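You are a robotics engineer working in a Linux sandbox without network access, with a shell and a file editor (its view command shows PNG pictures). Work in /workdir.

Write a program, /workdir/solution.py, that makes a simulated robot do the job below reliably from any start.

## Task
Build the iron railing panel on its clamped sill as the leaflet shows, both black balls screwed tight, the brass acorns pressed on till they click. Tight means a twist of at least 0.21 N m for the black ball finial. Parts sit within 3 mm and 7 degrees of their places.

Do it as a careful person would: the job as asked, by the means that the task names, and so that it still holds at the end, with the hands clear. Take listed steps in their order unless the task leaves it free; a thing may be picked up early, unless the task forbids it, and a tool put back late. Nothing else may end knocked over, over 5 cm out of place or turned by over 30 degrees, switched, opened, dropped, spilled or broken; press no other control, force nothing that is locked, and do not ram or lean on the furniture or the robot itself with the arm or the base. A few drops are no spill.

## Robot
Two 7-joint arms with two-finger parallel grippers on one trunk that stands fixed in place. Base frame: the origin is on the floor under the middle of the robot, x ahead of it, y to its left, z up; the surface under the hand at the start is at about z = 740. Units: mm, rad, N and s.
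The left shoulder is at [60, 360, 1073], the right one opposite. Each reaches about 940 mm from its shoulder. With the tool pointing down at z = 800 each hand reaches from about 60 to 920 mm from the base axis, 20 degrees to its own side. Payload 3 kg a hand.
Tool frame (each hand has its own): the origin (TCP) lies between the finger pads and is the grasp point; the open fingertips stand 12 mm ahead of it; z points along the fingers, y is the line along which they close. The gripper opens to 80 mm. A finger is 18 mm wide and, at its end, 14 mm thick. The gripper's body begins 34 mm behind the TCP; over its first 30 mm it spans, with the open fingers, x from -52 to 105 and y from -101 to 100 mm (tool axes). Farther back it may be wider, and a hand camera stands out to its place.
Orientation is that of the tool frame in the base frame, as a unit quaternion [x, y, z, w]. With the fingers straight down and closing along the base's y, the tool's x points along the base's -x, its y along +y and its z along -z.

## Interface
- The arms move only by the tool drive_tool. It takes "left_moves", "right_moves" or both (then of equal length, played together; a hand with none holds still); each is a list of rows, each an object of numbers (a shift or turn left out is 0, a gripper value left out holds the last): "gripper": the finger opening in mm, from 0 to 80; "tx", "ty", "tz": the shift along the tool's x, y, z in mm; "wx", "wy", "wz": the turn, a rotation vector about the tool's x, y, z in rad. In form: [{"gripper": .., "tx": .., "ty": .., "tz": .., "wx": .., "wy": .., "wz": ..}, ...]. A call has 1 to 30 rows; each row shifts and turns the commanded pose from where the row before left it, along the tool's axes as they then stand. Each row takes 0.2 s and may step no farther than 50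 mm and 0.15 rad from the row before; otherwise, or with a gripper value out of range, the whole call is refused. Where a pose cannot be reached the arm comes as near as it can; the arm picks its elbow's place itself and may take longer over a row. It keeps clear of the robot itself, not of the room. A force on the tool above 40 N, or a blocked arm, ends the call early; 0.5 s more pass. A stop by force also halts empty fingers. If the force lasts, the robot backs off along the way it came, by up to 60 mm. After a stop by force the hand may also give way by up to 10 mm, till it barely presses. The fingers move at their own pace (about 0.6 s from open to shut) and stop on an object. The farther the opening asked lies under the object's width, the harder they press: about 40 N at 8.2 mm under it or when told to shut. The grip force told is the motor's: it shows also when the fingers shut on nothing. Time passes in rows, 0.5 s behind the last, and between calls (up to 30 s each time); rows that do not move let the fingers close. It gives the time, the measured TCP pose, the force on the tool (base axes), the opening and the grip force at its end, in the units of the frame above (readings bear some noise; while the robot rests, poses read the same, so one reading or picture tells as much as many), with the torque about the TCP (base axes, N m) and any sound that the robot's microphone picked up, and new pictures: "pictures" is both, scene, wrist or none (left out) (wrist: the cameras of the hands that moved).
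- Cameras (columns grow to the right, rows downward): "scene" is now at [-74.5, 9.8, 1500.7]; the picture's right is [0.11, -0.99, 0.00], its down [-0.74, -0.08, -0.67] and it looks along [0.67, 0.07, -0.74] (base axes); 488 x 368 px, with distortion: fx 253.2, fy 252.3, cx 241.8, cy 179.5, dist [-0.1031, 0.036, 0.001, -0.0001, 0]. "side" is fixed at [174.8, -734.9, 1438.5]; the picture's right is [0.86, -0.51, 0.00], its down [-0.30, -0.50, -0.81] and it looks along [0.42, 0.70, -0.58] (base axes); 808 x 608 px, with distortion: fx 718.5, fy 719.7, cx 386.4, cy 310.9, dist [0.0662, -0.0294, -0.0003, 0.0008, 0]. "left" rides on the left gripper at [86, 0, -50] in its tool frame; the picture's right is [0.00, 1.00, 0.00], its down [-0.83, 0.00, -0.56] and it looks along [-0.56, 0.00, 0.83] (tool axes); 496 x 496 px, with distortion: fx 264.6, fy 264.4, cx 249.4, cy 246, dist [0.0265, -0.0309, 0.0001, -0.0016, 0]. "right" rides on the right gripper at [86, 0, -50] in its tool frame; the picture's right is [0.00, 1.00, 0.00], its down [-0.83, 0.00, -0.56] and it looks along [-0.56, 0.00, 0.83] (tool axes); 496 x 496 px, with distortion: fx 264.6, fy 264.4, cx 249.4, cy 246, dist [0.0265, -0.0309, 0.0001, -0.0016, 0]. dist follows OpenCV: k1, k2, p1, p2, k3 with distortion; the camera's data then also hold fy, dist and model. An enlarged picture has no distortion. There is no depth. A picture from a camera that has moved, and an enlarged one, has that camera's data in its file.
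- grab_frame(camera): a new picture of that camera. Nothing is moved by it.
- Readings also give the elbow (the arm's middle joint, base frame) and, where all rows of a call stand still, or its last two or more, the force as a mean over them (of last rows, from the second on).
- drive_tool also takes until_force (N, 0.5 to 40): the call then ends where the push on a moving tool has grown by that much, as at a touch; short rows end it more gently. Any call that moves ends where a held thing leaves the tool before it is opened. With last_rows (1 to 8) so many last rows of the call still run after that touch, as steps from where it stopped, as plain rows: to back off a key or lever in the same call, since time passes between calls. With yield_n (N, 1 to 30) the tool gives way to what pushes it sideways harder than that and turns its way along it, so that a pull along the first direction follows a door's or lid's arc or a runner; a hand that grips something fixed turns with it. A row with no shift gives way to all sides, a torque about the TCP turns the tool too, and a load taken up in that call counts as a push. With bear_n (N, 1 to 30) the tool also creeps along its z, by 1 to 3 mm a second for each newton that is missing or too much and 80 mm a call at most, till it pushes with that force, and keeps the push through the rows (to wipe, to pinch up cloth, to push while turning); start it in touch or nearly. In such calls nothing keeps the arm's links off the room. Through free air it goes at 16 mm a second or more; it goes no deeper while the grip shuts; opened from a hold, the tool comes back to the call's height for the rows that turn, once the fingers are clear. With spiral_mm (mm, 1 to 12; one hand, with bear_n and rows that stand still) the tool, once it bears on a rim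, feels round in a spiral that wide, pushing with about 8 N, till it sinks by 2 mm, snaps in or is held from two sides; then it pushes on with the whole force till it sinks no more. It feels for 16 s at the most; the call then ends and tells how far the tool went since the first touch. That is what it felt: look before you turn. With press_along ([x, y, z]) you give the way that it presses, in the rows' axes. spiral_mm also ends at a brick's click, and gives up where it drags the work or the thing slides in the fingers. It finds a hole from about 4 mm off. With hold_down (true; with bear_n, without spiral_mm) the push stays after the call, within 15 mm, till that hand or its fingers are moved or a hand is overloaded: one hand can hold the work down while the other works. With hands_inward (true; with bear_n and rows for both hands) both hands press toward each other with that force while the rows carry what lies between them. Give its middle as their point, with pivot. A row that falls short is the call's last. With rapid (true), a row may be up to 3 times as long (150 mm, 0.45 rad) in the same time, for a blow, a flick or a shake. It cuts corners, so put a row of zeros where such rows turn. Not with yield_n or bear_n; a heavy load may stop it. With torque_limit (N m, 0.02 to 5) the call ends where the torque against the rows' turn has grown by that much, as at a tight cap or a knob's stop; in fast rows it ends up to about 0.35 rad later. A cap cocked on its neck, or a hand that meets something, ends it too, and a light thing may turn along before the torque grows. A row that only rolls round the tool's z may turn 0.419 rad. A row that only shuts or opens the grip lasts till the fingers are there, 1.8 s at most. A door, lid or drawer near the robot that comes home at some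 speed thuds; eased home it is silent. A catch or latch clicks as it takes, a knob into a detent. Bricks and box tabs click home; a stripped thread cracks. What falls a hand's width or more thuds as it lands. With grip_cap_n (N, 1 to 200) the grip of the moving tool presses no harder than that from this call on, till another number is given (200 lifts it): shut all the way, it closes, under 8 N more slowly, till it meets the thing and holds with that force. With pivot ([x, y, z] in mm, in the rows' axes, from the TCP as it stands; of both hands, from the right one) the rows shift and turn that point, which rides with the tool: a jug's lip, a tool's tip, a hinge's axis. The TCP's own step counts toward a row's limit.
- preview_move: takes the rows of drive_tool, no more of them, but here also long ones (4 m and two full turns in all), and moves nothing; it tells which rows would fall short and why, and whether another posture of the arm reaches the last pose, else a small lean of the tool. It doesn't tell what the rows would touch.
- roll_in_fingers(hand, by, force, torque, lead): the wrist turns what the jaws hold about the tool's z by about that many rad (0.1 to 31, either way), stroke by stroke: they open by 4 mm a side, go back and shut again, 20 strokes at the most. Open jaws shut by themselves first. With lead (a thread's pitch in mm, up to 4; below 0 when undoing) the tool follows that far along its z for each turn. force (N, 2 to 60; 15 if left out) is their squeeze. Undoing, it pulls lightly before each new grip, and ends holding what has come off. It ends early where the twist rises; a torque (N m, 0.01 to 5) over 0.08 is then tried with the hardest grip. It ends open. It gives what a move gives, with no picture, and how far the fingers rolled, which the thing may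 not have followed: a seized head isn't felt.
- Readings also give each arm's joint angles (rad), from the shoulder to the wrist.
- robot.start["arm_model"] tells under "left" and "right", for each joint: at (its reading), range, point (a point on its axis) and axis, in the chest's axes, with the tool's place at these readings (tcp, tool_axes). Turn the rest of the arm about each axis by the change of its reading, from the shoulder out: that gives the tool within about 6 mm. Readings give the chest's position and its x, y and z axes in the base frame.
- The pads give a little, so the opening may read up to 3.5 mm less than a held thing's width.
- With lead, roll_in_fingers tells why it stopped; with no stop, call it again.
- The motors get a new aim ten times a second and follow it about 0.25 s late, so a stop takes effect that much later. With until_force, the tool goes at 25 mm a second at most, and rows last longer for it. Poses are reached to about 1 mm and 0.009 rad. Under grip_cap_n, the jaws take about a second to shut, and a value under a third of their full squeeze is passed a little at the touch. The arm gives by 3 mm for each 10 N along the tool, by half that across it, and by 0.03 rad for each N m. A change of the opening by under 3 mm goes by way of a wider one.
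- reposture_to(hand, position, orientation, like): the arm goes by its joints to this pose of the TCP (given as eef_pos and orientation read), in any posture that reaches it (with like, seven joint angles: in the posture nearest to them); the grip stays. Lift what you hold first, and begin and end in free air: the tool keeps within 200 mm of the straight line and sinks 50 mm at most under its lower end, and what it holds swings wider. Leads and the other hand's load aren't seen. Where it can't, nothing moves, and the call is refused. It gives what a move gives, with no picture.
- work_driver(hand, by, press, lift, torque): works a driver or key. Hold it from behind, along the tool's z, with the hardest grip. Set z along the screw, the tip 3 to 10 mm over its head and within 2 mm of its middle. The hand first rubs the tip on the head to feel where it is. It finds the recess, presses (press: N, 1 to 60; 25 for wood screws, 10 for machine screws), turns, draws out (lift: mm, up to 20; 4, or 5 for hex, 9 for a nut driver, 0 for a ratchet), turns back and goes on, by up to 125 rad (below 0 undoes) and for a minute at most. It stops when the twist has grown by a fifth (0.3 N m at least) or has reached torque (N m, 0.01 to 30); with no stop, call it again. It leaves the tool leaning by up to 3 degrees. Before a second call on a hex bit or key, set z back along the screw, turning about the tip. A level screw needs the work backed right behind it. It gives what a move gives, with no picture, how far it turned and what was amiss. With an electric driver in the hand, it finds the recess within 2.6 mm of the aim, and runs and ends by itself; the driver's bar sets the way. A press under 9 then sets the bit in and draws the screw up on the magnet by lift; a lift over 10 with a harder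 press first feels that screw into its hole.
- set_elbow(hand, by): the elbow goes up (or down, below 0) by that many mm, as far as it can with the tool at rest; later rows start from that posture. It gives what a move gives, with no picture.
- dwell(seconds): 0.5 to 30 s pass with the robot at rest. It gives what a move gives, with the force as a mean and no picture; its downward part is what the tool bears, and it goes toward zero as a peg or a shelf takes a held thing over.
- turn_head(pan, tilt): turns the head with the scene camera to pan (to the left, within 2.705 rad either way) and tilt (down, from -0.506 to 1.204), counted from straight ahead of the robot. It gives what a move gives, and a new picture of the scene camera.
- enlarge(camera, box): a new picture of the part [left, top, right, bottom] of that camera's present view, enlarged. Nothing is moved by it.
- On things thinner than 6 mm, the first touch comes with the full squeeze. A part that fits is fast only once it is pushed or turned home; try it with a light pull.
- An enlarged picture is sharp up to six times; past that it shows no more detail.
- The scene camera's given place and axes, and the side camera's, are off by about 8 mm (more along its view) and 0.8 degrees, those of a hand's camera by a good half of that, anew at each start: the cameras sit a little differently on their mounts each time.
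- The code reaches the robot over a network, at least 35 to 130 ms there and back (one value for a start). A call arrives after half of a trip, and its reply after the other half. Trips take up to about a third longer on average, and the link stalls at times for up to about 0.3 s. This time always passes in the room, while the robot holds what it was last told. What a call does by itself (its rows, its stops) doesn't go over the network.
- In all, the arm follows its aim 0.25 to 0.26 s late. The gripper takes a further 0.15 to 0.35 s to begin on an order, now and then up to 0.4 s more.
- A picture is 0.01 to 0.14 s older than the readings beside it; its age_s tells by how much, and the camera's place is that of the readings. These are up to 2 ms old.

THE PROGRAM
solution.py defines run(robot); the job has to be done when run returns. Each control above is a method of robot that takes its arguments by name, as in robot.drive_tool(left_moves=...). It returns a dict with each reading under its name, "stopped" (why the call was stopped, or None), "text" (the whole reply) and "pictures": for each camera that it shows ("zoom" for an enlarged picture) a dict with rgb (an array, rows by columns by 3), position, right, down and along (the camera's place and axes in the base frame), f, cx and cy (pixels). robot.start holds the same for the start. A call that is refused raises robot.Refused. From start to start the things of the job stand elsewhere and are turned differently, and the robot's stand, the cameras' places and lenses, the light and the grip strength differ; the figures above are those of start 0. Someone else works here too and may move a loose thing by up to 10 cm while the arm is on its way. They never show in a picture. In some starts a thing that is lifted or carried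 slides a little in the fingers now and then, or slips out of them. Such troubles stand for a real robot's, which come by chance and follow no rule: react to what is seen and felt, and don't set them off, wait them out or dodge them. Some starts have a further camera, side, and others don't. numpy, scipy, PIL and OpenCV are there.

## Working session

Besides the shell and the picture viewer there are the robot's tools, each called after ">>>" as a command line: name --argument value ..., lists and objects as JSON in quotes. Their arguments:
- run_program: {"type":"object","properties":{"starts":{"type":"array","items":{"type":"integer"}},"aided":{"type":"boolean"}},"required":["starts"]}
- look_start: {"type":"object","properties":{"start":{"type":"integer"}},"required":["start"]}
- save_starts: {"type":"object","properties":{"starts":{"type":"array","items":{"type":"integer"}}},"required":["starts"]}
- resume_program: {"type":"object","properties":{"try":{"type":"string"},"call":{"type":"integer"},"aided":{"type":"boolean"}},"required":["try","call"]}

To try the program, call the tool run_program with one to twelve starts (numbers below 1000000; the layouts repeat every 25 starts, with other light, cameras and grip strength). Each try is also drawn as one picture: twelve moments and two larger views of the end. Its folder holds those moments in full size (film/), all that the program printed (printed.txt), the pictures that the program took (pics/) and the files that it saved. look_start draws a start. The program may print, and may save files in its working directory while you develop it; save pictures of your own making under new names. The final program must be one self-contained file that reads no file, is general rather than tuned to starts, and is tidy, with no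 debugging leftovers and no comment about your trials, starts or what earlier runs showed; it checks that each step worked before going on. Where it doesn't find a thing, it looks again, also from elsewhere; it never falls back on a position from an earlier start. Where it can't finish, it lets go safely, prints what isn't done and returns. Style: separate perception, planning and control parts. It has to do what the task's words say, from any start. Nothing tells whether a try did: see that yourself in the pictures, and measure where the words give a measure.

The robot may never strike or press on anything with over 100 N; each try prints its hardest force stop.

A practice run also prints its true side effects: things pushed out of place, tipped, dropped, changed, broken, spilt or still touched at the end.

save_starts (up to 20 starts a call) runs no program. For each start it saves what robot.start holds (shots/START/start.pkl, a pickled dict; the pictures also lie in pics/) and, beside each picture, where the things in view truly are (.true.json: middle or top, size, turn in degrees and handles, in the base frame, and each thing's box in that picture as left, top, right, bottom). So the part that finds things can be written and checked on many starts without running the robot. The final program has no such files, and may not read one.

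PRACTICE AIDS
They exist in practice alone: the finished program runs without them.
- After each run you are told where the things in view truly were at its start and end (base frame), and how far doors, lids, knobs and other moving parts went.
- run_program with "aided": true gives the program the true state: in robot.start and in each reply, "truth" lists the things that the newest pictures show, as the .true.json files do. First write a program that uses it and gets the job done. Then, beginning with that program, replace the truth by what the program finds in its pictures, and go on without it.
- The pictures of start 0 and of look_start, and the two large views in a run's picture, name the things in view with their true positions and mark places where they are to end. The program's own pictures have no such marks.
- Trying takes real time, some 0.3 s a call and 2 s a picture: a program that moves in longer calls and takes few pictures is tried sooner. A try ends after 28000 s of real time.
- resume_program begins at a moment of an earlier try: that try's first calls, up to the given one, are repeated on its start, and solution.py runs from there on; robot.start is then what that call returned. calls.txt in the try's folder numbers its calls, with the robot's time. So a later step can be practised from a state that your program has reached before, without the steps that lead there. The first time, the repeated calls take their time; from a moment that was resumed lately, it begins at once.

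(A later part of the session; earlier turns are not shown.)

```bash
cd /workdir; cat src/50_control.py src/55_mover.py src/60_eyes.py
```

```text
# ======================================================================
# Control
# ======================================================================

class Rig:
    """The robot and its newest readings."""

    def __init__(self, robot):
        self.robot = robot
        self.readings = dict(robot.start)
        self.sounds = []
        chest = np.array(robot.start["chest axes"], float)
        chest = pose(robot.start["chest position"], axes_from(chest[2], chest[1]))
        self.arms = {side: Arm(self, side, Chain(robot.start["arm_model"][side], chest)) for side in SIDES}

    def call(self, control, **arguments):
        reply = getattr(self.robot, control)(**arguments)
        self.readings.update(reply)
        self.sounds += [line for line in reply["text"].splitlines() if line.startswith("heard")]
        for arm in self.arms.values():
            arm.refresh()
        return reply


class Arm:
    """Moves one hand and keeps track of its commanded pose."""

    def __init__(self, rig, side, chain):
        self.rig, self.side = rig, side
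        self.limb = Limb(chain, np.array(self.reading("joint angles")), self.tool)
        self.aim = self.seen_at = self.tool
        self.moved = False
        self.part = None
        self.grasp = None
        self.held_gap = 0.0

    def reading(self, name):
        return self.rig.readings[f"{self.side}_{name}"]

    def refresh(self):
        self.limb.joints = np.array(self.reading("joint angles"))
        self.limb.tool, self.limb.opening = self.tool, self.gap

    @property
    def tool(self):
        return pose(self.reading("eef_pos"), Rotation.from_quat(self.reading("orientation")).as_matrix())

    @property
    def gap(self):
        return float(self.reading("finger_gap"))

    @property
    def force(self):
        return np.array(self.reading("wrist_force"), float)

    @property
    def torque(self):
        return np.array(self.reading("wrist_torque"), float)

    def drive(self, rows, **options):
        self.moved = True
        return self.rig.call("drive_tool", **{f"{self.side}_moves": rows}, **options)

    def glide(self, goal, step=30.0, turn=0.1, **options):
        """Goes straight to the goal in rows of `step` mm; returns why it was stopped, or None."""
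        line = sampled_line([self.aim, goal], step, turn)
        for first in range(0, len(line) - 1, 30):
            piece = line[first:first + 31]
            rows = []
            for a, b in zip(piece, piece[1:]):
                change = inverse(a) @ b
                values = np.r_[change[:3, 3], turn_vector(change[:3, :3])]
                rows.append(dict(zip(("tx", "ty", "tz", "wx", "wy", "wz"), map(float, values))))
            self.aim = piece[-1]
            reply = self.drive(rows, **options)
            if reply["stopped"]:
                self.aim = self.tool
                return reply["stopped"]
        return None

    def settle(self):
        """Lets the last move die away."""
        if self.moved:
            self.rig.call("dwell", seconds=0.5)
            for arm in self.rig.arms.values():
                arm.moved = False

    def check(self, stopped):
        """Raises if the held part has slipped, or if a free move was stopped."""
        if self.part is not None and abs(self.gap - self.held_gap) > 4:
            self.held_gap = self.gap
            raise Trouble(f"the {self.part.shape.name} has slipped in the {self.side} hand")
        if stopped:
            raise Trouble(f"the {self.side} arm was stopped: {stopped}")

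    def swing(self, joints, tool=None):
        """Goes by the joints to a posture, in halves where the robot will not do it at once."""
        chain = self.limb.chain
        goal = chain.tools(joints)[0] if tool is None else tool
        start = self.limb.joints
        if np.abs(joints - start).max() <= 1.6:
            try:
                reply = self.rig.call("reposture_to", hand=self.side, position=goal[:3, 3].tolist(),
                                      orientation=Rotation.from_matrix(goal[:3, :3]).as_quat().tolist(),
                                      like=[float(q) for q in joints])
            except self.rig.robot.Refused as refusal:
                if np.abs(joints - start).max() < 0.25:
                    raise Balked(f"the {self.side} arm would not move: {refusal}") from refusal
            else:
                self.moved = True
                self.aim = self.tool if reply["stopped"] else goal
                return reply["stopped"]
        return self.swing((start + joints) / 2) or self.swing(joints, tool)

    def set_fingers(self, opening, **options):
        return self.drive([{"gripper": float(opening)}], **options)

    def open_wide(self):
        if self.gap < 70:
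            self.set_fingers(80)

    def note_load(self):
        """Tells the planner what hangs in the hand."""
        self.limb.load = (Boxes.spanning([]) if self.part is None
                          else self.part.shape.boxes.placed(inverse(self.grasp.hold)))

    def lower(self, goal, force, beyond=3.0, step=4.0):
        """Goes down through the goal till it touches; returns how far over the goal it ended."""
        self.glide(shifted(goal, -EZ * beyond), step, until_force=force)
        self.check(None)
        return self.tool[2, 3] - goal[2, 3]

    def rise(self, height, step=12.0, **options):
        return self.glide(shifted(self.aim, EZ * height), step, **options)

    def rise_clear(self, plan):
        """Goes back up to the height at which the plan began."""
        self.check(self.rise(plan.tools[0][2, 3] - self.aim[2, 3]))

    def roll(self, by, lead, torque):
        """Turns what stands between the fingers, stroke by stroke; returns why that ended early, or None."""
        reply = self.rig.call("roll_in_fingers", hand=self.side, by=by, force=20.0, torque=torque, lead=lead)
        self.aim, self.moved = self.tool, True
        return reply["stopped"]

    def twist(self, angle, **options):
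        """Turns about the tool's z; returns the torque with which it then turns what it holds."""
        self.glide(self.aim @ turned(EZ * angle), turn=0.04, **options)
        return float(-self.torque @ self.tool[:3, 2])
ARMS_APART = 38.0
NEAR_PARKING = ((330, 345, 1130), (390, 345, 1130), (330, 290, 1130))
FAR_PARKING = ((230, 560, 1160), (230, 480, 1160), (230, 400, 1200))


class Mover:
    """Plans and makes the arms' free moves among the things on the bench."""

    def __init__(self, rig):
        self.rig, self.arms = rig, rig.arms
        self.planner = Planner({side: arm.limb for side, arm in rig.arms.items()})
        self.bench = None
        self.unseen = Boxes.spanning([(300, 1500, -1500, 1500, 0, 1000), ROBOT_PLATE, HEAD_POLE])

    def surroundings(self, skip=()):
        return Boxes.joined([self.unseen] + ([self.bench.obstacles(skip)] if self.bench else []))

    def obstacles(self, side, skip=()):
        return Boxes.joined([self.surroundings(skip), self.planner.body(OTHER[side]).grown(8)])

    def crowded(self, side, plan):
        """Whether the other arm stands where the plan takes this one."""
        ahead = [plan.joints]
        for tool in plan.tools[1:]:
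            ahead.append(self.arms[side].limb.chain.solve(tool, ahead[-1])[0][0])
        return self.planner.room(side, np.array(ahead), self.planner.body(OTHER[side])).min() < ARMS_APART

    def try_go(self, side, plan):
        """Travels to the plan's first pose if there is a way, with the other arm sent aside where need be."""
        if not self.crowded(side, plan) and self.travel(side, plan, 0):
            return True
        for spots in (NEAR_PARKING, FAR_PARKING):
            self.park(OTHER[side], spots)
            if not self.crowded(side, plan) and self.travel(side, plan):
                return True
        return False

    def go(self, side, plan):
        if not self.try_go(side, plan):
            raise Trouble(f"no free way for the {side} arm")

    def travel(self, side, plan, patience=300):
        """Goes to the plan's first pose if there is a free way; a held part stays over the table if it can."""
        arm, obstacles, route = self.arms[side], self.obstacles(side), None
        if arm.part is not None:
            route = self.planner.route(side, plan.joints, obstacles, min(patience, 60), self.bench.inside)
        if arm.part is None or patience:
            route = route or self.planner.route(side, plan.joints, obstacles, patience)
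        try:
            for joints in route or ():
                arm.check(arm.swing(joints, plan.tools[0] if joints is route[-1] else None))
        except Balked:
            return False
        return route is not None

    def back_off(self, side):
        """Rises till the hand and its load are in free air, if they are not."""
        arm = self.arms[side]
        obstacles = self.obstacles(side)
        tools = np.array([shifted(arm.tool, EZ * height) for height in range(0, 200, 10)])
        free = self.planner.hand_room(side, tools, obstacles, Boxes.joined([arm.limb.hand(), finger_boxes(80)])) > TRAVEL_ROOM
        if free.any() and not free[0]:
            arm.check(arm.rise(10.0 * free.argmax(), until_force=20.0))

    def park(self, side, spots=NEAR_PARKING):
        """Sends the arm to wait at one of the spots on its own side; tells whether it got there."""
        arm, outward = self.arms[side], 1 if side == "left" else -1
        places = np.array(spots, float) * (1, outward, 1)
        if arm.part is not None:
            places = [self.bench.point(-110, outward * aside, 340) for aside in (330, 250)]
        if min(np.linalg.norm(arm.tool[:3, 3] - place) for place in places) < 20:
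            return True
        options = [(abs(heading) + rank, [pose(place, tool_down(heading))], None)
                   for rank, place in enumerate(places) for heading in (0, 0.8, -0.8)]
        plan = self.planner.choose(side, options, self.obstacles(side))
        return plan is not None and self.travel(side, plan)
OVERVIEW_SPOTS = ((-70, -390), (130, -390), (130, -60), (-70, -30), (-70, 60), (130, 60), (130, 400), (-70, 400))


class Eyes:
    """Aims the cameras and turns their pictures into views."""

    def __init__(self, rig, mover):
        self.rig, self.mover, self.arms = rig, mover, rig.arms
        self.lenses = {name: picture_view(picture, np.eye(4)) for name, picture in rig.robot.start["pictures"].items()}
        self.mounts = {side: np.eye(4) for side in SIDES}
        self.offsets = {side: [] for side in SIDES}
        self.whites = {}
        self.level = 740.0

    def offset(self, side):
        """By how much the places told with a hand's pictures lie off its readings."""
        return np.mean(self.offsets[side], axis=0) if self.offsets[side] else np.zeros(3)

    def camera(self, side, tool=None):
        return (self.arms[side].tool if tool is None else tool) @ CAMERA_MOUNT @ self.mounts[side]

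    def robot_boxes(self, side=None):
        """The robot's boxes and the dark ones among them, as a camera of this hand is to mask them."""
        solid, dark = [], [Boxes.spanning([ROBOT_PLATE])]
        for name, arm in self.arms.items():
            pads = [(-9.5, 9.5, s * (arm.gap / 2 - 1), s * (arm.gap / 2 + 9), -6.5, 12.8) for s in (-1, 1)]
            if name == side:
                solid.append(Boxes.joined([finger_boxes(arm.gap), Boxes.spanning([(-24, 24, -104, 104, -100, -33)])])
                             .placed(arm.tool))
            else:
                solid.append(self.mover.planner.body(name, with_load=False))
                pads += [(-53, -20, -18, 18, -83, -44), (70, 110, -15, 15, -80, -43), (20, 80, -8, 8, -98, -62)]
            dark.append(Boxes.spanning(pads).placed(arm.tool))
        return Boxes.joined(solid), Boxes.joined(dark)

    def view_of(self, name, picture, frame):
        view = picture_view(picture, frame, robot=self.robot_boxes(name))
        grid = np.stack(np.meshgrid(np.arange(4, view.width, 8), np.arange(4, view.height, 8)), axis=-1).reshape(-1, 2)
        rays = view.rays(grid)
        points = view.eye + rays * ((view.eye[2] - self.level) / np.maximum(-rays[:, 2], 1e-3))[:, None]
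        bench = self.mover.bench
        if bench is None:
            bare = (np.abs(points[:, :2] - (550, 0)) < (200, 450)).all(axis=1)
        else:
            things = Boxes.joined([bench.thing_boxes().grown(8), view.robot[0]])
            bare = (bench.inside(points) > 10) & (ray_hits(view.eye, rays, things) > 1e5)
        white = table_colour(view.image[grid[bare, 1], grid[bare, 0]])
        if white is not None:
            self.whites.setdefault(name, []).append(white)
        if name not in self.whites:
            raise Trouble(f"the {name} camera does not show the table")
        view.image /= np.median(self.whites[name], axis=0).astype(np.float32)
        return view

    def scene(self, pan=None, tilt=None):
        reply = (self.rig.call("grab_frame", camera="scene") if pan is None
                 else self.rig.call("turn_head", pan=pan, tilt=tilt))
        picture = reply["pictures"]["scene"]
        return self.view_of("scene", picture, picture_frame(picture))

    def take(self, side, point=None, half=None):
        """A view by this hand's camera, enlarged to `half` mm round the point."""
        arm = self.arms[side]
        for each in self.arms.values():
            each.settle()
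        lens = self.lenses[side]
        lens.frame = self.camera(side)
        size = lens.width if point is None else int(np.clip(2 * half * lens.scale(point), 90, lens.width))
        if size > 0.85 * lens.width:
            reply = self.rig.call("grab_frame", camera=side)
        else:
            left, top = np.clip(lens.project(point) - size / 2, 0, (lens.width - size, lens.height - size)).astype(int)
            reply = self.rig.call("enlarge", camera=side, box=[int(left), int(top), int(left + size), int(top + size)])
        picture = next(iter(reply["pictures"].values()))
        told = picture_frame(picture)
        self.offsets[side].append((told @ inverse(CAMERA_MOUNT))[:3, 3] - arm.tool[:3, 3])
        given = shifted(told, -self.offset(side))
        arm.seen_at = given @ inverse(CAMERA_MOUNT)
        view = self.view_of(side, picture, given @ self.mounts[side])
        view.told = told
        return view

    def viewpoint(self, point, distance, heading, lean):
        """The tool pose whose camera looks at the point, leaning from straight down toward the heading."""
        axes = rotation(EZ * heading) @ rotation(EY * (CAMERA_TILT - lean)) @ tool_down(0)
        return pose(point - axes @ (CAMERA_MOUNT[:3, 3] + distance * CAMERA_MOUNT[:3, 2]), axes)


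class Lookout:
    """Takes the hands' cameras to where they can find and measure the parts."""

    def __init__(self, mover, eyes):
        self.mover, self.eyes, self.arms = mover, eyes, mover.arms

    @property
    def bench(self):
        return self.mover.bench

    def free_sides(self, point):
        """The empty hands, the nearer one first."""
        return sorted((side for side, arm in self.arms.items() if arm.part is None),
                      key=lambda side: np.linalg.norm(point - self.arms[side].limb.chain.points[1]))

    def overview(self, point, sides=None):
        """A wide view down on this point of the table, as a list that is empty if no hand gets there."""
        options = [(abs(lean - 0.1) * 3 + abs(heading) + (distance - 380) / 60,
                    [self.eyes.viewpoint(point, distance, heading, lean)], None)
                   for lean in (0.1, 0.3, 0.5, -0.1) for heading in (0, 0.6, -0.6) for distance in (380, 440)]
        for side in sides or self.free_sides(point):
            self.arms[side].open_wide()
            plan = self.mover.planner.choose(side, options, self.mover.surroundings(), keep=2)
            if plan is not None and self.mover.try_go(side, plan):
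                return [self.eyes.take(side, point, 270)]
        return []

    def clearness(self, eye, thing, screens, backdrops):
        """How much of the thing an eye would see, and against a ground of another colour."""
        way = thing.points[::max(1, len(thing.shape.points) // 24)] - eye
        if thing.shape in UPRIGHTS:
            way = apply(thing.frame, [(0, 0, z) for z in range(-20, 150, 10)]) - eye
        length = np.linalg.norm(way, axis=1)
        rays = way / length[:, None]
        ground = eye + rays * ((eye[2] - self.bench.level) / np.maximum(-rays[:, 2], 1e-3))[:, None]
        clean = (ray_hits(eye, rays, backdrops) > 1e5) & (self.bench.inside(ground) > 0)
        return float(np.mean((ray_hits(eye, rays, screens) > length - 6) * (0.3 + 0.7 * clean)))

    def close_up(self, thing, earlier=(), beside=None):
        """A close view of the thing from another direction than the earlier views, as a list of one or none.

        With `beside`, the boxes that the other arm needs for its work, that arm is not disturbed."""
        point, reach = thing.middle, thing.shape.reach
        others = self.bench.present([thing])
        backdrops = Boxes.joined(t.boxes() for t in others if t.shape.colour == thing.shape.colour)
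        screens = Boxes.joined([t.boxes() for t in others] + ([beside] if beside else []))
        obstacles = Boxes.joined([self.mover.surroundings()] + ([beside.grown(8)] if beside else []))
        nearest = max(150.0, 1.45 * reach)
        options = []
        for heading, lean in itertools.product(np.arange(-6, 6) * np.pi / 6, (0.9, 1.1, 0.6) if beside else (0.35, 0.65)):
            for farther in (0, 50, 120):
                tool = self.eyes.viewpoint(point, nearest + farther, heading, lean)
                eye = apply(tool, CAMERA_MOUNT[:3, 3])
                alike = max((np.cos(angle_between(point - eye, point - view.eye)) ** 2 for view in earlier), default=0)
                options.append((5 * (1 - self.clearness(eye, thing, screens, backdrops)) + 3 * alike ** 2
                                + farther / 100 + 0.15 * abs(heading), [tool], None))
        for side in self.free_sides(point):
            self.arms[side].open_wide()
            plan = self.mover.planner.choose(side, options, obstacles)
            if plan is not None and (self.mover.travel(side, plan, 100) if beside else self.mover.try_go(side, plan)):
                return [self.eyes.take(side, point, reach + 22)]
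        return []

    def inspect(self, part):
        """Measures a part from close by; it counts as missing if it is not there."""
        views, fit = [], Fit(part.frame, 0.0, 0.0)
        for count in range(3):
            views += self.close_up(part, views)
            if count:
                fit = self.bench.polish(part, views)
                if fit.good(0.7 if part.shape is ACORN else 0.8, 0.3) and (part.shape is not RAIL or count > 1):
                    break
        log('inspect', part.shape.name, [v.n for v in views], '%.2f %.2f' % (fit.seen, fit.match), self.bench.local(apply(fit.frame, part.shape.middle)), apart(fit.frame, part.frame))
        part.state = "missing"
        if not fit.good(0.72):
            again = self.bench.search(part.shape, views, part.middle, 30, part.shape.rests)
            log('  again %.2f %.2f' % (again.seen, again.match), self.bench.local(apply(again.frame, part.shape.middle)))
            fit = again if again.match > fit.match + 0.03 else fit
        if fit.good(0.55):
            part.frame, part.views, part.state = fit.frame, views, "loose"
        else:
            self.bench.mistakes.append((part.shape, part.middle))
        return part.state == "loose"

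    def still_there(self, part, side):
        """Checks by one more picture that the part lies as it was measured, and refines its pose."""
        view = self.eyes.take(side, part.middle, part.shape.reach + 22)
        fit = fit_outline(part.shape, part.frame, self.bench.sights_of(part, [view]),
                          freedom_of((3, 3, 0), (0, 0, 0 if part.shape in (BAR, POST, ACORN) else 0.05)), 3.0)
        distance = np.linalg.norm(apply(fit.frame, part.shape.middle) - part.middle)
        log('still there', part.shape.name, view.n, '%.2f %.2f' % (fit.seen, fit.match), '%.1f' % distance)
        if fit.seen > 0.15 and (fit.match < 0.45 or distance > 3):
            return False
        part.frame = self.bench.rested(part.shape, self.bench.refine(part, part.views + [view], 2.0, 0.05).frame)
        return True

    def seated(self, part, side):
        """Whether the part stands in the pose that it was left in."""
        self.arms[side].open_wide()
        views = [self.eyes.take(side, part.middle, part.shape.reach + 22)]
        freedom = without_spin(freedom_of(3.0, 0.04), part.shape, part.frame)
        for _ in range(3):
            views += self.close_up(part, views)
            fit = fit_outline(part.shape, part.frame, self.bench.sights_of(part, views), freedom, 4.0)
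            off = np.linalg.norm(fit.frame[:3, 3] - part.frame[:3, 3])
            lean = angle_between(fit.frame[:3, 2], part.frame[:3, 2])
            log('seated?', part.shape.name, [v.n for v in views], '%.2f %.2f' % (fit.seen, fit.match), fit.frame[:3, 3] - part.frame[:3, 3], 'lean %.3f' % lean)
            if fit.good(0.5) and off < 2.5 and lean < (0.015 if part.shape is RAIL else 0.1):
                return True
        return False

    def take_stock(self, views):
        """Notes which loose parts these views no longer show in their places, and looks for all that miss."""
        for part in [thing for thing in self.bench.things if thing.state == "loose"]:
            fit = judge(part.shape, part.frame, self.bench.sights_of(part, views))
            if fit.seen > 0.2 and fit.match < 0.45:
                log('gone', part.shape.name, self.bench.local(part.middle), fit.seen, fit.match)
                part.state = "missing"
        self.bench.locate(views)

    def survey(self, near=None):
        """Looks for the missing parts, first round a point and then over the whole table."""
        spots = [self.bench.point(x, y) for x, y in OVERVIEW_SPOTS]
        views = []
        if near is not None:
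            x, y, _ = self.bench.local(near)
            for ahead, aside in ((-30, -70), (70, 70)):
                views += self.overview(self.bench.point(np.clip(x + ahead, -110, 200), np.clip(y + aside, -450, 450)))
            self.take_stock(views)
        if near is None or any(thing.state == "missing" for thing in self.bench.things):
            for spot in spots:
                views += self.overview(spot)
            self.take_stock(views)

    def measure_held(self, arm, beside):
        """Measures how the part sits in the fingers, with this hand's camera and the other one."""
        part = arm.part
        part.frame = arm.tool @ inverse(arm.grasp.hold)
        views = [self.eyes.take(arm.side, part.middle, part.shape.reach + 18)]
        tool = arm.seen_at
        views += self.close_up(part, views, beside)
        arm.check(None)
        sights = self.bench.sights_of(part, views)
        start = tool @ inverse(arm.grasp.hold)
        freedom = without_spin(freedom_of((4, 1, 4), (0.04, 0.12, 0.04), tool[:3, :3]), part.shape, start)
        fit = fit_outline(part.shape, start, sights, freedom, 4.0)
        for slide, swivel in itertools.product((0, 8, 16), (0.15, -0.15, 0.35, -0.35, 0, 0.6, -0.6, 0.9, -0.9)):
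            if not fit.good(0.65 if part.shape is ACORN else 0.75):
                moved = shifted(turned_about(start, tool[:3, 3], swivel * tool[:3, 1]), -EZ * slide)
                fit = max(fit, fit_outline(part.shape, moved, sights, freedom, 6.0), key=lambda each: each.match)
        if part.shape in FINIALS:
            unturned = fit_outline(part.shape, start, sights, freedom_of((4, 1, 4), 0.0, tool[:3, :3]), 4.0)
            log('  unturned %.2f' % unturned.match)
            fit = unturned if unturned.match > fit.match - 0.1 else fit
        log('held', part.shape.name, [v.n for v in views], '%.2f %.2f' % (fit.seen, fit.match), 'slide', tool[:3, :3].T @ (apply(fit.frame, arm.grasp.hold[:3, 3]) - tool[:3, 3]), 'turn', tool[:3, :3].T @ turn_vector(fit.frame[:3, :3] @ start[:3, :3].T) * 1000)
        if fit.good(0.5):
            arm.grasp.hold = inverse(fit.frame) @ tool
        return fit.good(0.5)
```

```bash
cd /workdir; cat src/45_planner.py src/47_grasps.py
```

```text
# ======================================================================
# Planning: free postures and routes
# ======================================================================

SIDES = ("left", "right")
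OTHER = {"left": "right", "right": "left"}
TRAVEL_ROOM = 18.0
ARM_ROOM = 12.0


class Trouble(Exception):
    """A step did not work; the message says what was found."""


class Balked(Trouble):
    """The robot refused a move."""


def finger_boxes(opening):
    spans = []
    for sign in (-1, 1):
        inner = opening / 2
        spans += [(-9.5, 9.5, sign * inner, sign * (inner + 14.5), -6, 12.3),
                  (-10.5, 10.5, sign * (inner + 5), sign * (inner + 22), -17, -6),
                  (-11, 11, sign * (inner + 11), sign * (inner + 27), -34, -17)]
    return Boxes.spanning(spans)


PALM = Boxes.spanning([(-17, 17, -98, 98, -112, -40, 6),
                       (-53, -20, -18, 18, -83, -44),
                       (70, 110, -15, 15, -80, -43),
                       (20, 80, -8, 8, -98, -62),
                       (-5, 5, -5, 5, -190, -135, 41),
                       (-28, 28, -92, 92, -160, -112)])


def hand_boxes(opening):
    return Boxes.joined([finger_boxes(opening), PALM])


@dataclass
class Limb:
    """What the planner knows of one arm."""
    chain: Chain
    joints: np.ndarray
    tool: np.ndarray
    opening: float = 80.0
    load: Boxes = field(default_factory=lambda: Boxes.spanning([]))

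    def hand(self, opening=None):
        return Boxes.joined([hand_boxes(self.opening if opening is None else opening), self.load])

    def link_boxes(self, joints=None):
        frames = self.chain.frames(self.joints if joints is None else joints)
        return [boxes.placed(frames[:, link]) for link, boxes in self.chain.links]


@dataclass
class Plan:
    """A posture at the first of some tool poses, from which the others are reached straight."""
    cost: float
    joints: np.ndarray
    tools: list
    tag: object = None


class Planner:
    """Finds postures and joint-space routes that keep an arm off the room and the other arm."""

    def __init__(self, limbs):
        self.limbs = limbs
        self.random = np.random.default_rng(0)

    def body(self, side, joints=None, with_load=True):
        """The boxes of an arm with its hand, as it stands or in another posture."""
        limb = self.limbs[side]
        tool = limb.tool if joints is None else limb.chain.tools(joints)
        hand = limb.hand() if with_load else hand_boxes(limb.opening)
        return Boxes.joined(limb.link_boxes(joints) + [hand.placed(tool)])

    def arm_room(self, side, joints, obstacles):
        """The least distance from the arm's links to the obstacles, for each posture."""
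        sets = self.limbs[side].link_boxes(joints)
        return Boxes.joined(sets).gaps(obstacles).reshape(len(sets), -1).min(axis=0)

    def hand_room(self, side, tools, obstacles, hand=None):
        """The least distance from the hand and its load to the obstacles, for each tool pose."""
        hand = self.limbs[side].hand() if hand is None else hand
        return hand.placed(tools).gaps(obstacles, 40.0).reshape(-1, len(hand)).min(axis=1)

    def room(self, side, joints, obstacles):
        tools = self.limbs[side].chain.tools(joints)
        return np.minimum(self.arm_room(side, joints, obstacles), self.hand_room(side, tools, obstacles))

    def postures(self, side, tools, obstacles, tries=20):
        """(cost, joints), best first, of postures at the first tool pose from which straight
        moves through the others stay within the joints' ranges and keep the links clear."""
        limb = self.limbs[side]
        chain = limb.chain
        seeds = EASY_POSTURE + self.random.normal(size=(tries, 7)) * [0.5, 0.4, 0.5, 0.3, 0.7, 0.4, 0.0]
        seeds[:, 6] = np.linspace(chain.low[6] + 0.3, chain.high[6] - 0.3, tries)
        eased, ok = chain.solve(tools[0], np.vstack([limb.joints, seeds]), ease=0.25)
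        loose, loose_ok = chain.solve(tools[0], np.vstack([limb.joints, seeds]), rounds=25)
        first = np.vstack([eased[ok], loose[loose_ok]])
        if not len(first):
            return []
        first = first[np.unique(np.round(first / 0.12), axis=0, return_index=True)[1]]
        joints, good = first, np.ones(len(first), bool)
        strain, room = chain.strain(first), self.arm_room(side, first, obstacles)
        good &= room > TRAVEL_ROOM + 2
        for tool in sampled_line(tools, 40.0, 0.2)[1:]:
            moved, ok = chain.solve(tool, joints, rounds=8)
            good &= ok & (np.abs(moved - joints).max(axis=1) < 0.5)
            joints = moved
            strain = np.maximum(strain, chain.strain(joints))
            room = np.minimum(room, self.arm_room(side, joints, obstacles))
        good &= room > ARM_ROOM
        cost = strain + 0.04 * ((first - limb.joints) ** 2).sum(axis=1) + 0.03 * np.maximum(0, 60 - room)
        return [(cost[k], first[k]) for k in np.argsort(cost) if good[k]]

    def choose(self, side, options, obstacles, keep=3, most=40):
        """The best plan for options (cost, tool poses, tag), or None; the first pose must be in free air."""
        options = sorted(options, key=lambda option: option[0])
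        if not options:
            return None
        free = self.hand_room(side, np.array([tools[0] for _, tools, _ in options]), obstacles) > TRAVEL_ROOM
        plans = []
        for cost, tools, tag in list(itertools.compress(options, free))[:most]:
            if len(plans) >= keep or (plans and cost > min(plan.cost for plan in plans)):
                break
            postures = self.postures(side, tools, obstacles)
            if postures:
                plans.append(Plan(cost + postures[0][0], postures[0][1], tools, tag))
        return min(plans, key=lambda plan: plan.cost, default=None)

    def follows(self, side, tools, obstacles):
        """Whether the arm can go straight through these tool poses from its present posture."""
        limb = self.limbs[side]
        joints = limb.joints[None]
        for tool in sampled_line(tools, 40.0, 0.2):
            moved, ok = limb.chain.solve(tool, joints, rounds=8)
            if not ok[0] or np.abs(moved - joints).max() > 0.5 or self.arm_room(side, moved, obstacles)[0] < ARM_ROOM:
                return False
            joints = moved
        return True

    def route(self, side, goal, obstacles, patience, inside=None):
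        """Joint-space waypoints from the present posture to the goal, or None.

        `inside` tells how far points lie within an area that the tool is to stay over."""
        start = self.limbs[side].joints
        chain = self.limbs[side].chain
        ends = self.room(side, np.array([start, goal]), obstacles)
        border = inside and min(90.0, inside(chain.tools([start, goal])[:, :3, 3]).min() - 15)

        def free(a, b):
            count = int(np.abs(a - b).max() / 0.035) + 2
            joints = np.linspace(a, b, count)
            if inside and inside(chain.tools(joints)[:, :3, 3]).min() < border:
                return False
            need = np.full(count, TRAVEL_ROOM)
            for end, room in zip((start, goal), ends):
                need = np.minimum(need, room - 1 + 40 * np.abs(joints - end).max(axis=1))
            return all((self.room(side, joints[k::4], obstacles) >= need[k::4]).all() for k in range(min(4, count)))

        if free(start, goal):
            return [goal]
        tools = chain.tools([start, goal])
        for height in (0, 60, 120, 200):
            top = tools[:, 2, 3].max() + height
            rise = [chain.solve(shifted(tool, EZ * (top - tool[2, 3])), q)[0][0] for tool, q in zip(tools, (start, goal))]
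            for shares in ((), (0.25, 0.5, 0.75)):
                path = [start, rise[0]] + [self._on_line(chain, *rise, share) for share in shares] + [rise[1], goal]
                if all(free(a, b) for a, b in zip(path, path[1:])):
                    return shortened(path, free)[1:]
        path = self._grow_trees(chain, start, goal, free, patience)
        return None if path is None else shortened(path, free)[1:]

    @staticmethod
    def _on_line(chain, a, b, share):
        """The posture between two others, with the tool pulled onto the straight line between them."""
        joints = a + share * (b - a)
        first, last, tool = chain.tools([a, b, joints])
        return chain.solve(pose(between(first, last, share)[:3, 3], tool[:3, :3]), joints, rounds=10)[0][0]

    def _grow_trees(self, chain, start, goal, free, patience):
        trees = [[(start, None)], [(goal, None)]]
        for count in range(patience):
            mine, theirs = trees[count % 2], trees[1 - count % 2]
            share = self.random.random()
            middle = (start * share + goal * (1 - share) + 0.5 * EASY_POSTURE) / 1.5
            aim = np.clip(middle + self.random.normal(size=7) * 0.6, chain.low + 0.2, chain.high - 0.2)
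            near = min(mine, key=lambda node: np.linalg.norm(node[0] - aim))
            new = near[0] + (aim - near[0]) * min(1, 0.7 / np.linalg.norm(aim - near[0]))
            if not free(near[0], new):
                continue
            mine.append((new, near))
            far = min(theirs, key=lambda node: np.linalg.norm(node[0] - new))
            if free(new, far[0]):
                path = lineage(mine[-1])[::-1] + lineage(far)
                return path if count % 2 == 0 else path[::-1]
        return None


def lineage(node):
    return [] if node is None else [node[0]] + lineage(node[1])


def shortened(path, free):
    out, at = [path[0]], 0
    while at < len(path) - 1:
        at = next(k for k in range(len(path) - 1, at, -1) if k == at + 1 or free(path[at], path[k]))
        out.append(path[at])
    return out


def sampled_line(tools, step, turn):
    """Poses along straight moves through the given ones, the first included."""
    out = [tools[0]]
    for a, b in zip(tools, tools[1:]):
        distance, angle = apart(a, b)
        count = max(1, int(np.ceil(max(distance / step, angle / turn))))
        out += [between(a, b, (k + 1) / count) for k in range(count)]
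    return out
# ======================================================================
# Planning: grasps and places to put a part
# ======================================================================

PAD_SPOTS = ((0, 3, 0.0), (0, 6.5, 0.1), (0, 8.5, 0.2), (0, 10, 0.4), (4, 8, 0.25), (-4, 8, 0.25), (6, 9, 0.4), (-6, 9, 0.4))
PLAN_MARGIN, LANDING_MARGIN = 1.0, -0.4
PLAYS = (3.5, 7.0)


@dataclass(eq=False)
class Grasp:
    """The tool's pose in a part's frame. A `square` grasp has the pads flat on the part,
    and the grasps of a `family` differ only in where on the pads they hold it."""
    hold: np.ndarray
    width: float
    cost: float = 0.0
    square: bool = True
    family: object = None


@dataclass(eq=False)
class Berth:
    """A pose to put a part in: on the table, in a socket of the block, or in its seat in the panel."""
    kind: str
    frame: np.ndarray
    cost: float = 0.0
    seat: object = None


def grasps_round(site, closing, width, cost, square=True):
    """Grasps that close along this line on the site, coming from all round it."""
    closing = unit(closing)
    first = unit(np.cross(closing, np.cross(closing, EZ if abs(closing[2]) < 0.9 else EX)))
    grasps = []
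    for sign, angle in itertools.product((1, -1), np.radians(np.arange(-180, 180, 15))):
        axes = axes_from(rotation(closing * angle) @ first, sign * closing)
        family = object()
        for x, z, extra in PAD_SPOTS:
            grasps.append(Grasp(pose(np.array(site) - axes @ (x, 0, z), axes), width, cost + extra, square, family))
    return grasps


def swept_hand(width, play):
    """The room that the hand needs to shut on, or let go of, a part of this width."""
    return Boxes.joined([finger_boxes(width + 2 * play), finger_boxes(width), PALM.grown(3)])


def lean_of(tool):
    return float(np.arccos(np.clip(-tool[2, 2], -1, 1)))


def level_line(angle):
    return np.array([np.cos(angle), np.sin(angle), 0.0])


def list_grasps(shape):
    if shape is SCROLL:
        sites = [((0, 0, 54.5), EY, 52, 0.0), ((0, 0, 59), EX, 14, 0.2), ((0, 0, 4.5), EY, 16, 0.0), ((0, 0, 4.5), EX, 16, 0.2)]
        sites += [((0, 0, 4.5), level_line(a), 16 * (abs(np.cos(a)) + abs(np.sin(a))), 1.5, False)
                  for a in np.radians((-60, -30, 30, 60))]
    elif shape in UPRIGHTS:
        top, middle = (14, 16) if shape is BAR else (16, 16)
        sites = [((0, 0, z), line, width, cost) for line in (EX, EY) for z, width, cost in ((124, top, 0), (80, middle, 1))]
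    elif shape is RAIL:
        sites = [((0, y, 0), EX, 25, abs(y) / 15) for y in (0, -15, 15, -30, 30)]
        sites += [((0, 0, 0), (np.cos(a), 0, np.sin(a)), 25 * np.cos(a) + 8 * abs(np.sin(a)), 2.0, False)
                  for a in np.radians((-80, -60, -45, -30, -15, 15, 30, 45, 60, 80))]
    elif shape is BALL:
        sites = [((0, 0, 24), level_line(a), 28, 0.0) for a in np.radians((0, 45, 90, 135))]
    else:
        sites = [((0, 0, 20), level_line(a), 28, 0.0) for a in np.radians(np.arange(0, 180, 22.5))]
    if shape in FINIALS:
        sites += [(shape.middle, EZ, 2 * shape.middle[2], 2.5, False)]
        sites += [((0, 0, 23), (0, side, 1), 32, 3.0, False) for side in (-1, 1)]
    return [grasp for site in sites for grasp in grasps_round(*site)]


def suits(shape, grasp, berth):
    """Whether a part held so can be worked into the berth."""
    if berth.kind == "table":
        return True
    if shape is BALL:
        return grasp.hold[2, 2] < -0.998 and np.linalg.norm(grasp.hold[:2, 3]) < 1.5
    return grasp.square


@dataclass
class Transfer:
    """How one hand can take a part and put it in a berth; `play` is the fingers' gap to the part."""
    cost: float
    side: str
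    grasp: Grasp
    play: float
    taking: Plan
    berth: Berth


class Transfers:
    """Plans how to get a part from where it lies to a berth."""

    def __init__(self, planner, bench):
        self.planner, self.bench = planner, bench
        self.grasps = {shape.name: list_grasps(shape) for shape in (SCROLL, BAR, POST, RAIL, BALL, ACORN)}

    def plays(self, grasps, frames, obstacles, margin):
        """For each grasp at its part's pose the widest play with which the hand is clear, or 0."""
        tools = np.array([frame @ grasp.hold for grasp, frame in zip(grasps, frames)]).reshape(-1, 4, 4)
        widths = np.array([grasp.width for grasp in grasps])
        plays = np.zeros(len(grasps))
        for width in np.unique(widths):
            mine = np.nonzero(widths == width)[0]
            for play in PLAYS:
                if len(mine):
                    hand = swept_hand(width, play)
                    room = hand.placed(tools[mine]).gaps(obstacles, 3.0).reshape(-1, len(hand)).min(axis=1)
                    mine = mine[room >= margin]
                    plays[mine] = play
        return plays

    def shaft(self, side, shape, frame, grasp, play, obstacles):
        """A plan for going straight down from free air to this grasp on a part posed so, or None."""
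        tool = frame @ grasp.hold
        tools = np.array([shifted(tool, EZ * height) for height in range(0, 229, 12)])
        hand, load = swept_hand(grasp.width, play), shape.boxes.placed(inverse(grasp.hold))
        room = self.planner.hand_room(side, tools, obstacles, hand)
        wide = Boxes.joined([hand, finger_boxes(80)])
        free = np.minimum(self.planner.hand_room(side, tools, shape.boxes.placed(frame), wide),
                          self.planner.hand_room(side, tools, obstacles, Boxes.joined([wide, load]))) > TRAVEL_ROOM + 1
        free[:4] = False
        top = int(free.argmax())
        if not free[top] or room[:top].min() < LANDING_MARGIN:
            return None
        postures = self.planner.postures(side, [tools[top], tool], obstacles)
        return Plan(postures[0][0], postures[0][1], [tools[top], tool], play) if postures else None

    def takes(self, part, frame, obstacles):
        """(cost, grasp, play) of the grasps with which the hand is clear at the part."""
        shape = part.shape
        grasps = [grasp for grasp in self.grasps[shape.name] if (frame[2] @ grasp.hold)[2] < -np.cos(0.95)]
        body = shape.boxes.placed(frame)
        grasps = [grasp for grasp, room in zip(grasps, self.planner.hand_room(
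            None, np.array([frame @ grasp.hold for grasp in grasps]), body, PALM)) if room > 3]
        return [(grasp.cost + 0.5 * lean_of(frame @ grasp.hold) ** 2 + 0.1 * (PLAYS[-1] - play)
                 + sum(np.abs(grasp.hold - hold)[:3, :3].max() < 0.3 for hold in part.failed), grasp, play)
                for grasp, play in zip(grasps, self.plays(grasps, [frame] * len(grasps), obstacles, PLAN_MARGIN)) if play]

    def landings(self, shape, takes, berths, obstacles, margin=PLAN_MARGIN):
        """(cost, take, berth, play), the best first, of the berths that these takes can put the part in."""
        pairs = [(take[0] + berth.cost + 0.6 * lean ** 2, take, berth) for take in takes for berth in berths
                 if (lean := lean_of(berth.frame @ take[1].hold)) < 1.65 - 0.05 * margin and suits(shape, take[1], berth)]
        pairs = sorted(pairs, key=lambda pair: pair[0])[:1200]
        plays = self.plays([take[1] for _, take, _ in pairs], [berth.frame for _, _, berth in pairs], obstacles, margin)
        return [(*pair, play) for pair, play in zip(pairs, plays) if play]

    def find(self, part, berths, frame=None, sides=SIDES, ahead=(), skip=()):
        """The best transfer of the part, from its own or another pose, or None.

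        The things `ahead` will stand in the way by then, and those to `skip` will not."""
        frame = part.frame if frame is None else frame
        obstacles = Boxes.joined([self.bench.obstacles([part, *skip])] + [thing.boxes() for thing in ahead])
        known, found = {}, []

        def shaft(side, place, grasp, play):
            key = (side, id(place), grasp.family)
            if key not in known:
                near = np.linalg.norm(place[:3, 3] - self.planner.limbs[side].chain.points[1]) < 1000
                known[key] = (grasp, self.shaft(side, part.shape, place, grasp, play, obstacles) if near else None)
            return known[key][1] if known[key][0] is grasp else None

        for cost, (_, grasp, play), berth, letting in self.landings(
                part.shape, self.takes(part, frame, obstacles), berths, obstacles):
            if len(known) > 120 or len(found) > 5 or (found and cost + 0.5 > min(each.cost for each in found)):
                break
            for side in sides:
                taking = shaft(side, frame, grasp, play)
                landing = taking and shaft(side, berth.frame, grasp, letting)
                if landing:
                    twist = 0.1 * np.abs(taking.joints - landing.joints).max() ** 2
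                    found.append(Transfer(cost + 0.5 * (taking.cost + landing.cost) + twist, side, grasp, play, taking, berth))
        return min(found, key=lambda each: each.cost, default=None)

    def landing(self, side, part, grasp, berths):
        """(plan, berth) for putting down a part that is held so, or None."""
        obstacles = self.bench.obstacles([part])
        plans = []
        for cost, _, berth, play in self.landings(part.shape, [(0.0, grasp)], berths, obstacles, LANDING_MARGIN)[:30]:
            plan = self.shaft(side, part.shape, berth.frame, grasp, play, obstacles)
            if plan is not None:
                plans.append((cost + plan.cost, plan, berth))
            if len(plans) > 3:
                break
        return min(plans, key=lambda each: each[0])[1:] if plans else None

    def table_berths(self, part, count=4):
        """Places to lay the part at a few free spots of the table: near it, but away from all else."""
        shape, bench = part.shape, self.bench
        turns = (0.0, np.pi / 2) if shape is RAIL else (0.0,)
        places = np.array([bench.frame @ pose((x, y, 0), rotation(EZ * turn)) for turn in turns
                           for x in np.arange(-165, 241, 25.0) for y in np.arange(-500, 501, 25.0)])
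        foot = Boxes.spanning([(0, 0, -155, 155, 0, 30, 14) if shape is RAIL else (0, 0, 0, 0, 0, 30, shape.reach)])
        feet = foot.placed(places)
        panel = Boxes.spanning([(-100, 100, -200, 200, 0, 200)]).placed(bench.frame)
        room = feet.gaps(Boxes.joined([bench.thing_boxes([part]), panel]))
        battens = bench.of(BATTEN, "fixed")
        if shape is RAIL and len(battens) == 2:
            across = np.all([feet.gaps(batten.boxes()) < -25 for batten in battens], axis=0)
            room[across] = feet.gaps(bench.thing_boxes([part] + battens))[across]
            places[across, 2, 3] += battens[0].shape.points[:, 2].max()
        edge = bench.inside(feet.corners()).min(axis=1)
        cost = (np.maximum(0, 60 - room) / 25 + np.maximum(0, 70 - edge) / 30
                + np.linalg.norm(feet.centre - part.middle, axis=1) / 300)
        cost[(room < 12) | (edge < 20)] = np.inf
        berths = []
        while len(berths) < count and np.isfinite(cost.min()):
            best = int(cost.argmin())
            headings = (0.0, np.pi) if shape is RAIL else np.arange(12) * np.pi / 6
            berths.append([Berth("table", places[best] @ turned(EZ * heading), cost[best]) for heading in headings])
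            cost[np.linalg.norm(feet.centre - feet.centre[best], axis=1) < 90] = np.inf
        return berths
```

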